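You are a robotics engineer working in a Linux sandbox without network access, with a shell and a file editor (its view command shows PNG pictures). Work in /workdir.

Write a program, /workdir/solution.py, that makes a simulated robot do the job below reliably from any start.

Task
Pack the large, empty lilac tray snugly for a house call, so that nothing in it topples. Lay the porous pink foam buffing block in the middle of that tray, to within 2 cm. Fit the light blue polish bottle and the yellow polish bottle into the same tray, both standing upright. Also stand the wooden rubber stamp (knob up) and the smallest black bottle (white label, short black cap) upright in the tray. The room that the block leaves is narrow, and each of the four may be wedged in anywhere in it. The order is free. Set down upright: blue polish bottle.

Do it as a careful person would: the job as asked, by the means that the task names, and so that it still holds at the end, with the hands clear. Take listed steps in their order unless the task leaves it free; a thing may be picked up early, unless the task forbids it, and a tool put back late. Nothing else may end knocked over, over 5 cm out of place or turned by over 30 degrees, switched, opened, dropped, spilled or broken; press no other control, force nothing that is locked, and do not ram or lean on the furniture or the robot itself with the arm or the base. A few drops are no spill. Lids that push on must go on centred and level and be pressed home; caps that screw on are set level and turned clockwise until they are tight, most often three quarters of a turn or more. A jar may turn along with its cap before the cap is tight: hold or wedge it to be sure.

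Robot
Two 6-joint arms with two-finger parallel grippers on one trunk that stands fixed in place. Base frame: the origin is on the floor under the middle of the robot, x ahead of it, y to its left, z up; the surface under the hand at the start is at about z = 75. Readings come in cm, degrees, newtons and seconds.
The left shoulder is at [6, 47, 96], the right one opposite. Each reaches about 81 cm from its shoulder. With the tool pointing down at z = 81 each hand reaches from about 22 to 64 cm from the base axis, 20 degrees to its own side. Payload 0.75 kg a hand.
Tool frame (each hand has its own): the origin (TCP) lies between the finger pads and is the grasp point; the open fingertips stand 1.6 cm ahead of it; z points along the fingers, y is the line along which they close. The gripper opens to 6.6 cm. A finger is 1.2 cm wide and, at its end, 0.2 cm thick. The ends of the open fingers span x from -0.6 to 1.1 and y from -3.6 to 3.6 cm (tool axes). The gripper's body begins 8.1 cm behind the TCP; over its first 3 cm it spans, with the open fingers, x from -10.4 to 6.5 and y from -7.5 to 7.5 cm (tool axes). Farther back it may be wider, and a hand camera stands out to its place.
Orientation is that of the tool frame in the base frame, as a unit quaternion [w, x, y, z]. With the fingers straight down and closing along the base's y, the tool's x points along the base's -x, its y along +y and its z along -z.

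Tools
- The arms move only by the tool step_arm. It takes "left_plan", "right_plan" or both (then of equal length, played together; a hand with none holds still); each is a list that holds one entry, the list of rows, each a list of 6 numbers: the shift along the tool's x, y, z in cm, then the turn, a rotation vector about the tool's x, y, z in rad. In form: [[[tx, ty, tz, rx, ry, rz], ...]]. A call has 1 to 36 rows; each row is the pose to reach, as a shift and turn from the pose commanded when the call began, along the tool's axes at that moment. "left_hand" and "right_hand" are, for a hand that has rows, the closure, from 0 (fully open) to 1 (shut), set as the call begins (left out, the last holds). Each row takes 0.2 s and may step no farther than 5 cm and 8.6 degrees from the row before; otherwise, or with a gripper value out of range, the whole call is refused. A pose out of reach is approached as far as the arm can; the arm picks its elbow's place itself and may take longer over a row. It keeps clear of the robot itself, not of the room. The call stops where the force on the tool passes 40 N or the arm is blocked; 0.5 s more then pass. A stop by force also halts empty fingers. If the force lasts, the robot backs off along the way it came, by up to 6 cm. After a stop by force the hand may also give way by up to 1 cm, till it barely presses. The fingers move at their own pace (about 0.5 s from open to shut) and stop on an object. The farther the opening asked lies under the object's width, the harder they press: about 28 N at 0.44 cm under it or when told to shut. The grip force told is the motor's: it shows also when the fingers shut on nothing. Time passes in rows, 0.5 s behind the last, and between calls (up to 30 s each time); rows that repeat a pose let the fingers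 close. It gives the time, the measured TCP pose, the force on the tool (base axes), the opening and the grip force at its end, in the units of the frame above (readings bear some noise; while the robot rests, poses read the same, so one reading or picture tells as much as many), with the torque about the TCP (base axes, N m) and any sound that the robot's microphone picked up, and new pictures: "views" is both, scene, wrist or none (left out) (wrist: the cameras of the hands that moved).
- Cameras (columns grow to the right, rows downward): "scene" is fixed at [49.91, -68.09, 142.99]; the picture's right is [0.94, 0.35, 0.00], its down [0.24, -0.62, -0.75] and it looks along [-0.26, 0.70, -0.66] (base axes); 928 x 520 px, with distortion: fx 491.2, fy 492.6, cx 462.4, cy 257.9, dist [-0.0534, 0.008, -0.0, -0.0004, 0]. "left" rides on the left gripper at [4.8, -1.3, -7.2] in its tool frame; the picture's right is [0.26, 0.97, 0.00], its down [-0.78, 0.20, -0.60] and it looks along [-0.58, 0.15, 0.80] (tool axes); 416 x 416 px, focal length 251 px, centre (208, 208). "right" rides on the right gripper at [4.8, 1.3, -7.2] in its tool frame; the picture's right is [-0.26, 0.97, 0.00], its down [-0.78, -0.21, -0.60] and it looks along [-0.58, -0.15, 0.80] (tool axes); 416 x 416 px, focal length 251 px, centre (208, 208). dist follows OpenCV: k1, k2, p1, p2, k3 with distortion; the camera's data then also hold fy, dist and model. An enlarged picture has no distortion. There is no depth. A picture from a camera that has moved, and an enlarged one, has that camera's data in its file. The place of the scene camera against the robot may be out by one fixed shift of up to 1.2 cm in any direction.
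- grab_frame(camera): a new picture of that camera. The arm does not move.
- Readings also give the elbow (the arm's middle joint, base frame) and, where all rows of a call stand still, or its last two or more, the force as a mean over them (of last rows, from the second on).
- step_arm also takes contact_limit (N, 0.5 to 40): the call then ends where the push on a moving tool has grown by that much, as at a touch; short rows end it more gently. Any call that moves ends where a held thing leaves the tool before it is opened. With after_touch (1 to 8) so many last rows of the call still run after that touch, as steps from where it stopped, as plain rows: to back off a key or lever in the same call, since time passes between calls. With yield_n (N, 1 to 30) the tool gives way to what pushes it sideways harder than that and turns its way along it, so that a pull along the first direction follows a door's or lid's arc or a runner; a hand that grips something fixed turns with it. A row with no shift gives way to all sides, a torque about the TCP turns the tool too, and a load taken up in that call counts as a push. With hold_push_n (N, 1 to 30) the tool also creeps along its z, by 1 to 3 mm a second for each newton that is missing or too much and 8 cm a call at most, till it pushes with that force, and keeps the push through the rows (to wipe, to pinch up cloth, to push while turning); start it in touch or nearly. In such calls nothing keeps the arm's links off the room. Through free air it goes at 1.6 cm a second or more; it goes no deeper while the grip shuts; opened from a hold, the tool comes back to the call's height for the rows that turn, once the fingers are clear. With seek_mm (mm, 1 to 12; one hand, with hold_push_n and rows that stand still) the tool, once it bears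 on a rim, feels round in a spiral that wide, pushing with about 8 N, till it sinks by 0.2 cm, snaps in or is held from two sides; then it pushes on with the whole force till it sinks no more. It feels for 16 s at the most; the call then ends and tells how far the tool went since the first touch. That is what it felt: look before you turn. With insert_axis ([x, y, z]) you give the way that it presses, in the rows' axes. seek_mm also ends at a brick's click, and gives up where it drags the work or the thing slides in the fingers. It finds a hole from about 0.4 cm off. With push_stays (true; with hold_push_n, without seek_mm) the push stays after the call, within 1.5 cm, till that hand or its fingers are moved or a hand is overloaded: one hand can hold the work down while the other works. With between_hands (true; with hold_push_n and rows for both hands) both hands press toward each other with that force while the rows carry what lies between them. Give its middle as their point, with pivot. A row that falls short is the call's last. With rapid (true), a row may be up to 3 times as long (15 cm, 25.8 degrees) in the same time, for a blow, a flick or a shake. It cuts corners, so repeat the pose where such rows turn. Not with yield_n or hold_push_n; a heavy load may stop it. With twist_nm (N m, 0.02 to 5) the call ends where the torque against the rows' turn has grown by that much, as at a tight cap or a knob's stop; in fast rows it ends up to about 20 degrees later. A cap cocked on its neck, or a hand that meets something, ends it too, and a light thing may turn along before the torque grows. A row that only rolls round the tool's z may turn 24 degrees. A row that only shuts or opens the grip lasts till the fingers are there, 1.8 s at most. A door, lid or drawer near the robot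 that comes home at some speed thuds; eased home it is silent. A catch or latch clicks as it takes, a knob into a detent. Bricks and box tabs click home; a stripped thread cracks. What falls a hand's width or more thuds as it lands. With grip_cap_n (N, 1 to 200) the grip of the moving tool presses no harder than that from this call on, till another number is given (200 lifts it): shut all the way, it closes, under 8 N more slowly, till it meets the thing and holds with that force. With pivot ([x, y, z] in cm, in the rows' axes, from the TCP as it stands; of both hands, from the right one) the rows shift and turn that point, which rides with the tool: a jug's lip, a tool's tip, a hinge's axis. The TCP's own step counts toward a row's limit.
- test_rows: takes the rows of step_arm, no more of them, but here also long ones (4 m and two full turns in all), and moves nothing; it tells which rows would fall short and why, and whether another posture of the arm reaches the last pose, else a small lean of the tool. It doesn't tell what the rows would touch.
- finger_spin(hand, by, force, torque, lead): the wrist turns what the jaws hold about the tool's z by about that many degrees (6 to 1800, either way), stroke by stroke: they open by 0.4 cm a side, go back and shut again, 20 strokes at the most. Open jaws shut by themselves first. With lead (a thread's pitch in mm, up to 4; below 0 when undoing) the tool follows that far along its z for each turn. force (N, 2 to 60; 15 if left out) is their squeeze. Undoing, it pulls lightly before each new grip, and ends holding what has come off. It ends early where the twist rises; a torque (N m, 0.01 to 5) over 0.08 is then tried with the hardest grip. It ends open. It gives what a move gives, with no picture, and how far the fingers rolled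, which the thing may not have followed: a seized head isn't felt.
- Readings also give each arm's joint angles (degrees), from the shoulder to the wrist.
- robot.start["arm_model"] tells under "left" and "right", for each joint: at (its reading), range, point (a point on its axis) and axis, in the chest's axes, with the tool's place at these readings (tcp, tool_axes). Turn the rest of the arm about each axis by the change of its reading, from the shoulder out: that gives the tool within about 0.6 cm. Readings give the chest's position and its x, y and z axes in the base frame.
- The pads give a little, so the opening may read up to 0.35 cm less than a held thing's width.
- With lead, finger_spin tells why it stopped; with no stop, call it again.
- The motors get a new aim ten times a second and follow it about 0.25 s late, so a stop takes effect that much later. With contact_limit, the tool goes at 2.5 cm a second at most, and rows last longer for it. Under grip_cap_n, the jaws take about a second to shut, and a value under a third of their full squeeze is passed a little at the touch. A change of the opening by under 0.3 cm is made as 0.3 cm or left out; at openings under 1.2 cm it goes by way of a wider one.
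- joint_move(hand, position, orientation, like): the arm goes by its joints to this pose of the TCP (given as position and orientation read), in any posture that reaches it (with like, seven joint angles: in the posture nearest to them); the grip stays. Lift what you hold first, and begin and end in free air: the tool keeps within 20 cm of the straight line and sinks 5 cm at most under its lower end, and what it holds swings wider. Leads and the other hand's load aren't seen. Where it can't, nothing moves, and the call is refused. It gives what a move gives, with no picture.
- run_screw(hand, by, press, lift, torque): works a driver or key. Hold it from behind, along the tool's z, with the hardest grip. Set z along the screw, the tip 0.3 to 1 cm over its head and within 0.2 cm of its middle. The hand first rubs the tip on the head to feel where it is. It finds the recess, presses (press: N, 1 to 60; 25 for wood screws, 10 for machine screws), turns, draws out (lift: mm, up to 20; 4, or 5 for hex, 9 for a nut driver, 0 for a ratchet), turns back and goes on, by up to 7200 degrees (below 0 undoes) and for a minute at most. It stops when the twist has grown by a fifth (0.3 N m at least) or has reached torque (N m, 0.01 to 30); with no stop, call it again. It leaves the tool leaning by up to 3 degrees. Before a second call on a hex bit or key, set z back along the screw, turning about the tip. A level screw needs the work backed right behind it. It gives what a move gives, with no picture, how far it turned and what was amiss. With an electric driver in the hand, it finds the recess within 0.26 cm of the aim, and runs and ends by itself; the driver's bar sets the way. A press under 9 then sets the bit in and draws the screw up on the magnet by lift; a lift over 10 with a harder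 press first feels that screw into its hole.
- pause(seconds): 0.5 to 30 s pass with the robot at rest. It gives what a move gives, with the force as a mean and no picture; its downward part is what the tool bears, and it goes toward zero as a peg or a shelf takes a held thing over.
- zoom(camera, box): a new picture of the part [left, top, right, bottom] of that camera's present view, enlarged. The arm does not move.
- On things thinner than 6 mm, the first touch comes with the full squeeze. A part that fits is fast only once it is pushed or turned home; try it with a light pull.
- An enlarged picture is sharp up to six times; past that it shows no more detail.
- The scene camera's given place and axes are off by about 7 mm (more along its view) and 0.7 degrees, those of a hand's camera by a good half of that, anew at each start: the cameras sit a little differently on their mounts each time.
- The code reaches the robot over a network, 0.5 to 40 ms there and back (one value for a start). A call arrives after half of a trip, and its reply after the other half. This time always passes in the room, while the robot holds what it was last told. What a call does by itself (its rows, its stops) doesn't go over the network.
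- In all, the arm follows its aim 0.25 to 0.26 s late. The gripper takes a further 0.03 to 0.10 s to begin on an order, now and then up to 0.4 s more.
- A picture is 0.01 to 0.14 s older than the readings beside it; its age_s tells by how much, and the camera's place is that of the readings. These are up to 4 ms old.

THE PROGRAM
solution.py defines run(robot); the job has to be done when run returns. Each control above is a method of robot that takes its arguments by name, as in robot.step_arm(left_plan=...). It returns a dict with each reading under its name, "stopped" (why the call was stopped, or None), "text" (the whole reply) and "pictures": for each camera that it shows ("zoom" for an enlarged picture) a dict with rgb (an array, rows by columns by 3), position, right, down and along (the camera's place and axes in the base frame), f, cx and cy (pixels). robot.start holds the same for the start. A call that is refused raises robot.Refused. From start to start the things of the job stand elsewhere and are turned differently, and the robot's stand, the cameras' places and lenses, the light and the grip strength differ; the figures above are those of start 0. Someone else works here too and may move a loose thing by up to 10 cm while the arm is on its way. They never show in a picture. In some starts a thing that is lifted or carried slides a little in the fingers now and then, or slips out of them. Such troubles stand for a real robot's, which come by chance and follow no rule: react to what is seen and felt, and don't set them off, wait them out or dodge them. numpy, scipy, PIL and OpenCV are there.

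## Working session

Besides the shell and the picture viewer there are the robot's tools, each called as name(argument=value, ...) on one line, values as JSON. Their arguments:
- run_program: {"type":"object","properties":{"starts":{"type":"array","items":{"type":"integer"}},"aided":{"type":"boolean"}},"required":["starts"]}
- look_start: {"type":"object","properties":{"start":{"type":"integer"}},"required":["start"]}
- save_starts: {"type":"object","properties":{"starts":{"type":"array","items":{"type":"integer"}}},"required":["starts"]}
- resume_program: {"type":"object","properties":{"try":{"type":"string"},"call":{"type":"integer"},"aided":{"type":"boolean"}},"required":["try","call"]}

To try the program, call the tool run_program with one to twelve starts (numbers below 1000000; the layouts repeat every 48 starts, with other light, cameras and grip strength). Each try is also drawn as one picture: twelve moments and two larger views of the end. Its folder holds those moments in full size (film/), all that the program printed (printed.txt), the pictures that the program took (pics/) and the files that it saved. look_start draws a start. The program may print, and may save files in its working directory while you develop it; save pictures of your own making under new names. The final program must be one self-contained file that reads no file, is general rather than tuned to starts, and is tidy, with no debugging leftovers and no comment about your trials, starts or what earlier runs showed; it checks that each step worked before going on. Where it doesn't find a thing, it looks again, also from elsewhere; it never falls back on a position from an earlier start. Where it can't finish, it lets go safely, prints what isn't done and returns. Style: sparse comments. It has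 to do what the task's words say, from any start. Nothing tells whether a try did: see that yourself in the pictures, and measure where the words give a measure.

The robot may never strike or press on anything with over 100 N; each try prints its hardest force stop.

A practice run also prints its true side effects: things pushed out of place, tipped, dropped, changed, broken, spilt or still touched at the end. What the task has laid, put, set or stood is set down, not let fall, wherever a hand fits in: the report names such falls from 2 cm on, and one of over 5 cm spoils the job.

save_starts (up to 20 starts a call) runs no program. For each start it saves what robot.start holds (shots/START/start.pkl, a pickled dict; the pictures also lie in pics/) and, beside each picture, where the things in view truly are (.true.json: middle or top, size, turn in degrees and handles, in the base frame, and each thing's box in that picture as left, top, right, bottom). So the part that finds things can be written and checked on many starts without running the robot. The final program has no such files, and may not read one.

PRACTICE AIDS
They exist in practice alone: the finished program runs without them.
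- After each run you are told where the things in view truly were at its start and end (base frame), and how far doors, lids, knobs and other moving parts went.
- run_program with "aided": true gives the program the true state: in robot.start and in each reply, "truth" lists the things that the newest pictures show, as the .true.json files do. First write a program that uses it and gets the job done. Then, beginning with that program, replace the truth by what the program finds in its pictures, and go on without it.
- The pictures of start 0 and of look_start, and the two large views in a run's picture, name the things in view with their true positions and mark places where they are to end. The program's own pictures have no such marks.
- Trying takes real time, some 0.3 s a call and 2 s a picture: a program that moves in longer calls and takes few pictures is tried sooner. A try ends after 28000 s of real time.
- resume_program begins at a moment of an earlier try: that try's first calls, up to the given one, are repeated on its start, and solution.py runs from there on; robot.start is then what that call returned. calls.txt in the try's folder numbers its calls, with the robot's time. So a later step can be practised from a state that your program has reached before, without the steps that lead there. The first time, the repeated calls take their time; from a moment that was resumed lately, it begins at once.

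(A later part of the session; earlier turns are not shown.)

```bash
cd /workdir && sed -n 980,1440p solution.py
```

```text
            return fit(own, shape, guess, sigma * [3, 2, 2, 2, 4, 3], solids, np.zeros(3), int(tries))

        found = fit(own, shape, arm.held, sigma, solids, np.zeros(3), 4, thing.good)
        for short, margin, slips in SLIPS:
            if found.match < thing.good - short:
                other = max((slipped(*slip) for slip in slips), key=lambda option: option.match)
                found = other if other.match > found.match + margin else found
        seen = found.match > thing.good - .2
        if seen:
            arm.held = found.pose
        thing.pose = tool @ arm.held
        return seen

    def sight_packed(self, arm, view, spread=.15):
        """Measure where the packed things stand; gives those that are seen to stand on the tray's floor."""
        seen = set()
        for thing in [thing for thing in self.packed if self.shows(arm, view, thing)]:
            sigma = [spread, spread, .02, .003, .003, .3 * spread if thing.period else .003]
            solids = self.in_the_way(thing, arm)
            T, match, _ = fit(view, thing.closeup, thing.pose, sigma, solids, None, int(25 * spread), thing.good)
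            if match > min(.55, thing.good - .16):
                change, trust = self.place_of(T) - self.packed[thing], .6 if spread < .2 else .9
                self.packed[thing] = self.packed[thing] + trust * np.r_[change[:2], wrap(change[2])]
                thing.pose = self.in_tray(self.packed[thing])
                seen.add(thing)
        return seen

    def look_at_tray(self, swing=0.0):
        for _ in range(3):
            if self.tray.pose is not None:
                arm, view = self.lookout(self.tray.pose[:3, 3], 15.5, swing)
                if view and self.seek(arm, view, self.tray):
                    return arm, view
                swing = 0
            self.find(self.tray)
        raise Trouble("the tray is not to be seen from above")

    def inspect(self):
        """Look into the tray from several sides; what is not seen well placed there has to be packed again."""
        unseen = set(self.packed)
        for swing in (0, 1.2, -1.2, 2.2):
            arm, view = self.look_at_tray(swing)
            unseen -= self.sight_packed(arm, view, .3 if swing == 0 else .6)
            if not unseen:
                break
        for thing, place in list(self.packed.items()):
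            if thing in unseen or gaps({thing: place}, {}).min() < -.4 or thing is self.block and norm(place[:2]) > 1.8:
                del self.packed[thing]

    # ---- planning

    def obstacles(self, others):
        brink = box([BRINK], np.arange(*WORK_Y), [DECK.points[:, 2].max()])
        return (np.concatenate([brink] + [surface(other, T) for other, T in others.items()]),
                sum((other.shape.solids(T, .3) for other, T in others.items() if other.height > 3), DECK.planes))

    def opening(self, thing):
        return thing.width + (1.2 if self.over_tray(thing.pose) else 2.2)

    def best_turn(self, arm, thing, T, grasp, opening, obstacles):
        """The cheapest of the equal ways to hold the thing at T: its cost and the turn."""
        points, solids = obstacles
        jaws, found = fingers(opening), []
        hand = Shape(jaws.parts + PALM)
        length = [4, 0, 0] if thing is self.block else UP * .3 * thing.height
        middle = apply(T, UP * thing.height / 2 + np.outer(np.linspace(-1, 1, 5), length))
        rims = apply(self.tray.pose, RIMS)
        for same in turns(thing, T):
            tool = T @ same @ grasp
            cost = max(arm.strain(tool), arm.strain(raised(tool, CARRY)))
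            if cost > 60:
                continue
            room = clearance(hand, tool, points, self.furniture)
            cost += 3 * max(0, 1 - room) ** 2 + 50 * max(0, .35 - room)
            cost += 3 * (1 - arm.sees(tool, middle, solids).mean())
            if self.over_tray(T):
                seen = arm.sees(tool, rims, solids + jaws.solids(tool)).reshape(2, -1).sum(1)
                seen_early = arm.sees(raised(tool, CARRY), rims, solids).sum()
                cost += 2 * np.exp(-seen / 2.5).sum() + 3 * np.exp(-seen_early / 2.5)
                cost += 4 * sum(np.exp(-(apart(tool, way) / 25) ** 2) for way in thing.failed_ways)
            found.append((cost, same))
        for cost, same in sorted(found, key=lambda f: f[0]):
            if all(arm.solve(raised(T @ same @ grasp, height)) is not None for height in (0, CARRY)):
                return cost, same
        return np.inf, None

    def transfer(self, thing, here, there, others, ways=None):
        """The cheapest way to take a thing from one pose to another: cost, arm, grasp and the turns at both ends."""
        obstacles, best = self.obstacles(others), (np.inf, None, None, None, None)
        upright = copy(thing)
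        upright.pose = there if here is None else here
        for arm, grasp, cost in ways or [(arm, *grasp) for grasp in grasps(upright) for arm in self.arms]:
            ends = []
            for T, opening in ((there, thing.width + .9), (here, self.opening(upright))):
                skip = T is None or cost > best[0]
                extra, same = (0, None) if skip else self.best_turn(arm, thing, T, grasp, opening, obstacles)
                cost, ends = cost + extra, [same, *ends]
            if cost < best[0]:
                best = (cost, arm, grasp, *ends)
        return best

    def survey(self):
        """The table is taken to be clear between the job's things, and cluttered well beyond them."""
        places = np.r_[[T[:3, 3] for T in self.others(None).values()],
                       apply(self.tray.pose, box((-3, 3), (-2, 2), (0,)))]
        self.ground = ConvexHull(places[:, :2]).equations
        self.furniture = Shape(DECK.parts + [box((places[:, 0].max() + beyond, 99), (-99, 99), (0, TABLE + height))
                                             for beyond, height in ((8, 4.5), (11, 10))])

    def choose_layout(self):
        """Of the layout's mirror images, take the one that is easiest to fill."""
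        options = []
        for sx, sy in SIGNS:
            slots = dict(zip(self.items, LAYOUT * [sx, sy, sx * sy]))
            others, cost = {self.tray: self.tray.pose}, 0
            for thing, place in slots.items():
                cost += min(100, self.transfer(thing, None, self.in_tray(place), others)[0])
                others[thing] = self.in_tray(place)
            options.append((cost, slots))
        self.slots = min(options, key=lambda option: option[0])[1]

    def rearrange(self):
        """Share out the room that is left; gives the narrowest gap."""
        free = arrange({thing: place for thing, place in self.slots.items() if thing not in self.packed}, self.packed)
        self.slots.update(free)
        return gaps(free, self.packed).min()

    def make_room(self):
        """If the rest no longer fits, the thing that is most in the way has to be set again."""
        if self.rearrange() < .1 and self.packed:
            waiting = {thing: place for thing, place in self.slots.items() if thing not in self.packed}

            def room_without(thing):
                fixed = {other: place for other, place in self.packed.items() if other is not thing}
                free = arrange({**waiting, thing: self.slots[thing]}, fixed)
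                return gaps(free, fixed).min() - .1 * (thing is self.block)

            culprit = max(self.packed, key=room_without)
            if room_without(culprit) > .15 and culprit.attempts < ATTEMPTS - 2:
                del self.packed[culprit]
                self.rearrange()

    def first_to_move(self, thing):
        """The thing itself, or a loose neighbour that leaves the hand no room to take it."""
        def cost(without):
            others = {other: T for other, T in self.others(thing).items() if other is not without}
            return min(99, self.transfer(thing, thing.pose, None, others)[0])

        near = [other for other in self.waiting() if other is not thing and other.pose is not None
                and thing.pose is not None and norm((other.pose - thing.pose)[:3, 3]) < 10]
        return min([thing, *near], key=lambda other: cost(other) + 5 * (other is not thing)) if near else thing

    def free_spots(self, thing):
        """Bare places between where things stood, and so surely on the table.

        They are in reach of both arms or, for a thing that only has to make way, off to the side.
        """
        bare = self.overview.likeness((0, 0, 0), (.08, .1, .45))
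        points = self.obstacles(self.others(thing))[0]
        patch = grid((-3, 3), (-3, 3), 1, 0) * (1 + thing.half[0] / 6)
        earlier = [other.pose[:3, 3] for other in self.items[:self.items.index(thing)]
                   if other in self.waiting() and other.pose is not None]
        spots = []
        for p in grid(WORK_X, WORK_Y, 1.5, TABLE):
            outside = (self.ground @ np.r_[p[:2], 1]).max()
            room = norm(points[:, :2] - p[:2], axis=1).min() - max(1.5, .8 * thing.half[0])
            if outside < .5 and room > 1.5:
                if earlier:
                    awkward = max(0, 16 - abs(p[1]), 11 - norm(earlier - p, axis=1).min())
                else:
                    awkward = max(0, *(norm(p[:2] - arm.shoulder[:2]) - 54 for arm in self.arms))
                spots.append((max(0, 4.5 - room) ** 2 / 2 + awkward ** 2 / 16 + max(0, outside + 2) ** 2 / 3
                              + 2 * (1 - lookup(bare, self.overview.pixels(p + patch)).mean()), p))
        chosen = []
        for cost, p in sorted(spots, key=lambda spot: spot[0]):
            if len(chosen) < 4 and all(norm(p - other) > 2.5 for _, other in chosen):
                chosen.append((cost, p))
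        yaws = (0, .8, 1.6, 2.4) if thing is self.block else (0,)
        return [(cost, flat(*p, yaw)) for cost, p in chosen for yaw in yaws]

    def plan(self, thing, here, ways=None, direct=True):
        """Straight into the tray if that can be done well, else to a spot where it is gripped anew.

        A toppled thing is first stood up there, or laid so that it can be stood up. One that is badly held
        goes back to where it stood.
        """
        others, slot = self.others(thing), self.in_tray(self.slots[thing])
        best, spot = self.transfer(thing, here, slot, others, ways), None
        early = thing is not self.block and self.block in self.waiting()
        least = best[0] + 100 * (early or thing.toppled or not direct)
        spots = self.free_spots(thing) if least > 3 else []
        steps = [(1 + thing.attempts + .5 * unease, T, slot) for unease, T in spots]
        if not direct and thing.stood is not None:
            steps.insert(0, (0, thing.stood, None))
        if thing.toppled and thing is not self.block:
            lying = attitudes(thing, True)[::3]
            steps += [(14 + thing.attempts + unease, T @ attitude, T) for unease, T in spots[:3] for attitude in lying]
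        for cost, T, then in steps:
            if cost < least:
                first = self.transfer(thing, here, T, others, ways)
                cost += first[0] + (min(50, self.transfer(thing, T, then, others)[0]) if cost + first[0] < least else 0)
                if cost < least:
                    best, spot, least = first, T, cost
        if best[0] > 60:
            raise Trouble(f"there is no way to move the {thing.name}")
        return (*best[1:], spot)

    # ---- handling

    def other(self, arm):
        return self.arms[arm is self.arms[0]]

    def rise(self, arm):
        height = TABLE + CARRY - arm.load.pose[2, 3] if arm.load else hover(arm.pose)[2, 3] - arm.pose[2, 3]
        if height > 1 and (arm.load or arm.pose[2, 3] < HOVER + 2):
            for T in (raised(arm.pose, height * share) for share in (1, .7, .4)):
                if arm.solve(T) is not None:
                    arm.move(T, 1.2)
                    break

    def park(self, arm):
        if not arm.load and norm(arm.pose[:3, 3] - arm.rest[:3, 3]) > 4:
            arm.move(arm.rest, 3)

    def approach(self, thing):
        """Bring a hand over the thing and see it from there; gives the arm and the grasp.

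        If things are not where the plan had them, it is made anew. As each posture has an error of its own,
        more is let pass each time.
        """
        for leeway in (1, 1.5, 2, 2.5, 3):
            if thing.pose is None:
                self.find(thing)
            arm, grasp, same, _, _ = self.plan(thing, thing.pose)
            thing.pose = thing.pose @ same
            before = self.others(None)
            self.park(self.other(arm))
            arm.move(backed(arm, thing.pose @ grasp), 3)
            view = arm.view()
            if not self.seek(arm, view, thing):
                thing.missed_at.append(thing.pose[:3, 3])
                self.find(thing)
                continue
            thing.missed_at.clear()
            for other, T in self.others(thing).items():
                if other not in self.packed and norm((T - thing.pose)[:3, 3]) < 11 and self.shows(arm, view, other):
                    self.seek(arm, view, other)
            changes = [(T - other.pose) / leeway for other, T in before.items()]
            if all(norm(change[:3, 3]) < 1.6 and norm(change[:3, :3]) < .35 for change in changes):
                return arm, grasp
        raise Trouble(f"the {thing.name} is not to be seen from above")

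    def pick(self, thing):
        arm, grasp = self.approach(thing)
        thing.may_lie = True
        arm.jaws(self.opening(thing))
        arm.move(hover(thing.pose @ grasp))
        above = surface(thing, thing.pose)[:, 2].max() + 2.6 - (thing.pose @ grasp)[2, 3]
        for height, tolerance in ((above, .5), (0, .25)):
            for _ in range(3):
                arm.move(raised(thing.pose @ grasp, height), 1.2, touching=thing.toppled and not height)
                if not self.sight(arm, arm.view(), thing, .4):
                    raise Trouble(f"the {thing.name} is no longer under the hand")
                miss = norm((arm.pose - raised(thing.pose @ grasp, height))[:3, 3] * [1, 1, .6])
                if miss < tolerance + .1:
                    break
            if miss > .9:
                raise Trouble(f"the hand does not get to the {thing.name}")
        thing.stood = None if thing.toppled or self.over_tray(thing.pose) else thing.pose
        arm.load, arm.held = thing, inv(arm.pose) @ thing.pose
        arm.held[1, 3] *= .3
        arm.jaws(0, thing.force)
        self.sight_load(arm, arm.view())
        self.rise(arm)
        return arm

    def lower(self, arm, goal, stages, press, watch):
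        """Bring the load down in stages, looking and correcting at each, till it rests on the goal."""
        thing = arm.load
        for height, tolerance in stages:
            before = arm.held
            for _ in range(5):
                arm.move(raised(goal(), height) @ inv(arm.held), 1.2)
                watch(height)
                miss, swing = (thing.pose - raised(goal(), height))[:3, 3], lean_of(inv(before) @ arm.held)
                if height < 2 and miss[2] > .6 or height < 4 and swing > .17:
                    if not self.over_tray(goal()):  # the table: the hand is lower than was thought
                        arm.correct(raised(arm.pose, TABLE - surface(thing, thing.pose)[:, 2].min()))
                    raise Trouble(f"the {thing.name} has met something on its way down")
                if norm(miss * [1, 1, .3]) < tolerance and lean_of(inv(goal()) @ thing.pose) < .05:
                    break
        for depth in press * np.arange(1, 5):
            arm.move(raised(goal(), -depth) @ inv(arm.held), .5, touching=True)
            watch(0)
            if (thing.pose - goal())[2, 3] + depth > press / 2:
                break
        if lean_of(inv(goal()) @ thing.pose) > .25:
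            raise Trouble(f"the {thing.name} has tilted in the fingers")

    def release(self, arm):
        arm.load, thing = None, arm.load
        arm.jaws(max(arm.width, thing.width) + .9)
        grasp = arm.pose
        self.rise(arm)
        arm.move(backed(arm, grasp))
        arm.jaws(OPEN)

    def set_aside(self, arm, goal):
        thing = arm.load
        thing.stood = None

        def watch(height):
            view = arm.view()
            self.sight_load(arm, view)
            if height > 2 and self.shows(arm, view, self.tray, 100):
                self.sight(arm, view, self.tray, .8)

        arm.move(raised(goal, CARRY) @ inv(arm.held))
        self.lower(arm, lambda: goal, ((4, .8), (1.5, .6)), .45, watch)
        self.release(arm)
        thing.pose = goal
        if not self.sight(arm, arm.view(), thing, .6):
            raise Trouble(f"the {thing.name} does not stand where it was set down")

    def set_in_tray(self, arm, same):
        thing, first = arm.load, self.tray.pose

        def goal():
            return self.in_tray(self.slots[thing]) @ same

        def watch(height):
            view = arm.view()
            if not self.sight_load(arm, view):
                raise Trouble(f"the {thing.name} is not to be made out in the fingers")
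            if height == CARRY:
                seen = self.seek(arm, view, self.tray)
            else:
                seen = not self.shows(arm, view, self.tray) or self.sight(arm, view, self.tray, .25)
            if not seen or norm((self.tray.pose - first)[:3, 3]) > 3:
                raise Trouble("the tray is not where it was")
            if height > 2:
                self.sight_packed(arm, view)
                self.rearrange()

        arm.move(self.vantage(arm, raised(goal(), CARRY) @ inv(arm.held)))
        watch(CARRY)
        way = goal() @ inv(arm.held)
        try:
            self.lower(arm, goal, DESCENT, .2, watch)
            if thing.pose[2, 3] > TABLE + FLOOR + .95:
                raise Trouble(f"the {thing.name} does not get down to the tray's floor")
        except Trouble:
            thing.failed_ways.append(way)
            raise
        place = self.place_of(thing.pose)
        self.release(arm)
        self.packed[thing] = place
        view = arm.view()
        if not (self.sight(arm, view, self.tray, .4) and thing in self.sight_packed(arm, view, .25)):
            self.inspect()

    def deliver(self, arm, direct=True):
        thing = arm.load
        seen = self.sight_load(arm, arm.view())
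        firm = seen and abs(arm.held[2, 2]) > .75 and inv(arm.held)[2, 3] < thing.grip + 1.2
        self.rise(arm)
        _, _, _, same, spot = self.plan(thing, None, [(arm, inv(arm.held), 0)], direct and firm)
        if spot is None:
            self.set_in_tray(arm, same)
        else:
            self.set_aside(arm, spot @ same)

    def recover(self):
        """Get the hands clear and empty, and see what the tray holds now."""
        for arm in self.arms:
            if arm.load and arm.width < .5 * arm.load.width:
                arm.load.pose = flat(*arm.load.pose[:2, 3], TABLE, yaw_of(arm.load.pose))
                arm.load = None
            self.rise(arm)
            if arm.load:
                self.deliver(arm, direct=False)
            arm.jaws(OPEN)
        if self.packed:
            self.inspect()

    def prepare(self):
        """Find everything. What the scene camera leaves in doubt gets a closer look."""
        for arm in self.arms:
            arm.calibrate()
        self.tray.pose = hint = self.search(self.overview, self.tray)[0]
        self.look_at_tray()
        if hint is not None and norm((self.tray.pose - hint)[:3, 3]) < 4:
            self.overview.pose = frame((self.tray.pose - hint)[:3, 3]) @ self.overview.pose
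        doubtful = {}
        for thing in self.items:
            hint, score = self.search(self.overview, thing)
            if score > SURE:
                thing.pose = hint
            else:
                doubtful[thing] = hint
        for thing, hint in doubtful.items():
            thing.pose = hint
            with suppress(Trouble):
                self.find(thing)
        self.survey()
        self.choose_layout()

    def waiting(self):
        return [thing for thing in self.items if thing not in self.packed and thing.attempts < ATTEMPTS]

    def advance(self):
        """Do the next step; gives False once nothing is left to do."""
        if not self.slots:
            self.prepare()
        elif self.waiting():
            self.make_room()
            thing = self.first_to_move(self.waiting()[0])
            thing.attempts += 1
            self.deliver(self.pick(thing))
        else:
            self.inspect()
            return bool(self.waiting())
        return True

    def finish(self):
        """Let go of what is still held, down on whatever is under it, and take the hands away."""
        for arm in self.arms:
            with suppress(Trouble):
                if arm.load:
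                    arm.move(raised(arm.pose, TABLE - surface(arm.load, arm.load.pose)[:, 2].min()), .5, touching=True)
            with suppress(Trouble):
                if arm.load:
                    self.release(arm)
                self.rise(arm)
                self.park(arm)

    def run(self):
        troubles, upset = 0, False
        while troubles < 16 and self.tray.attempts < ATTEMPTS:
            try:
                if upset:
                    self.recover()
                upset = False
                if not self.advance():
                    break
            except (Trouble, ValueError) as trouble:
                print("Trying again:", trouble)
                troubles, upset = troubles + 1, bool(self.slots)
        self.finish()
        missing = [thing.name for thing in self.items if thing not in self.packed]
        print(f"Not packed: {', '.join(missing)}." if missing else "All five things are in the tray.")


def run(robot):
    Job(robot).run()
```

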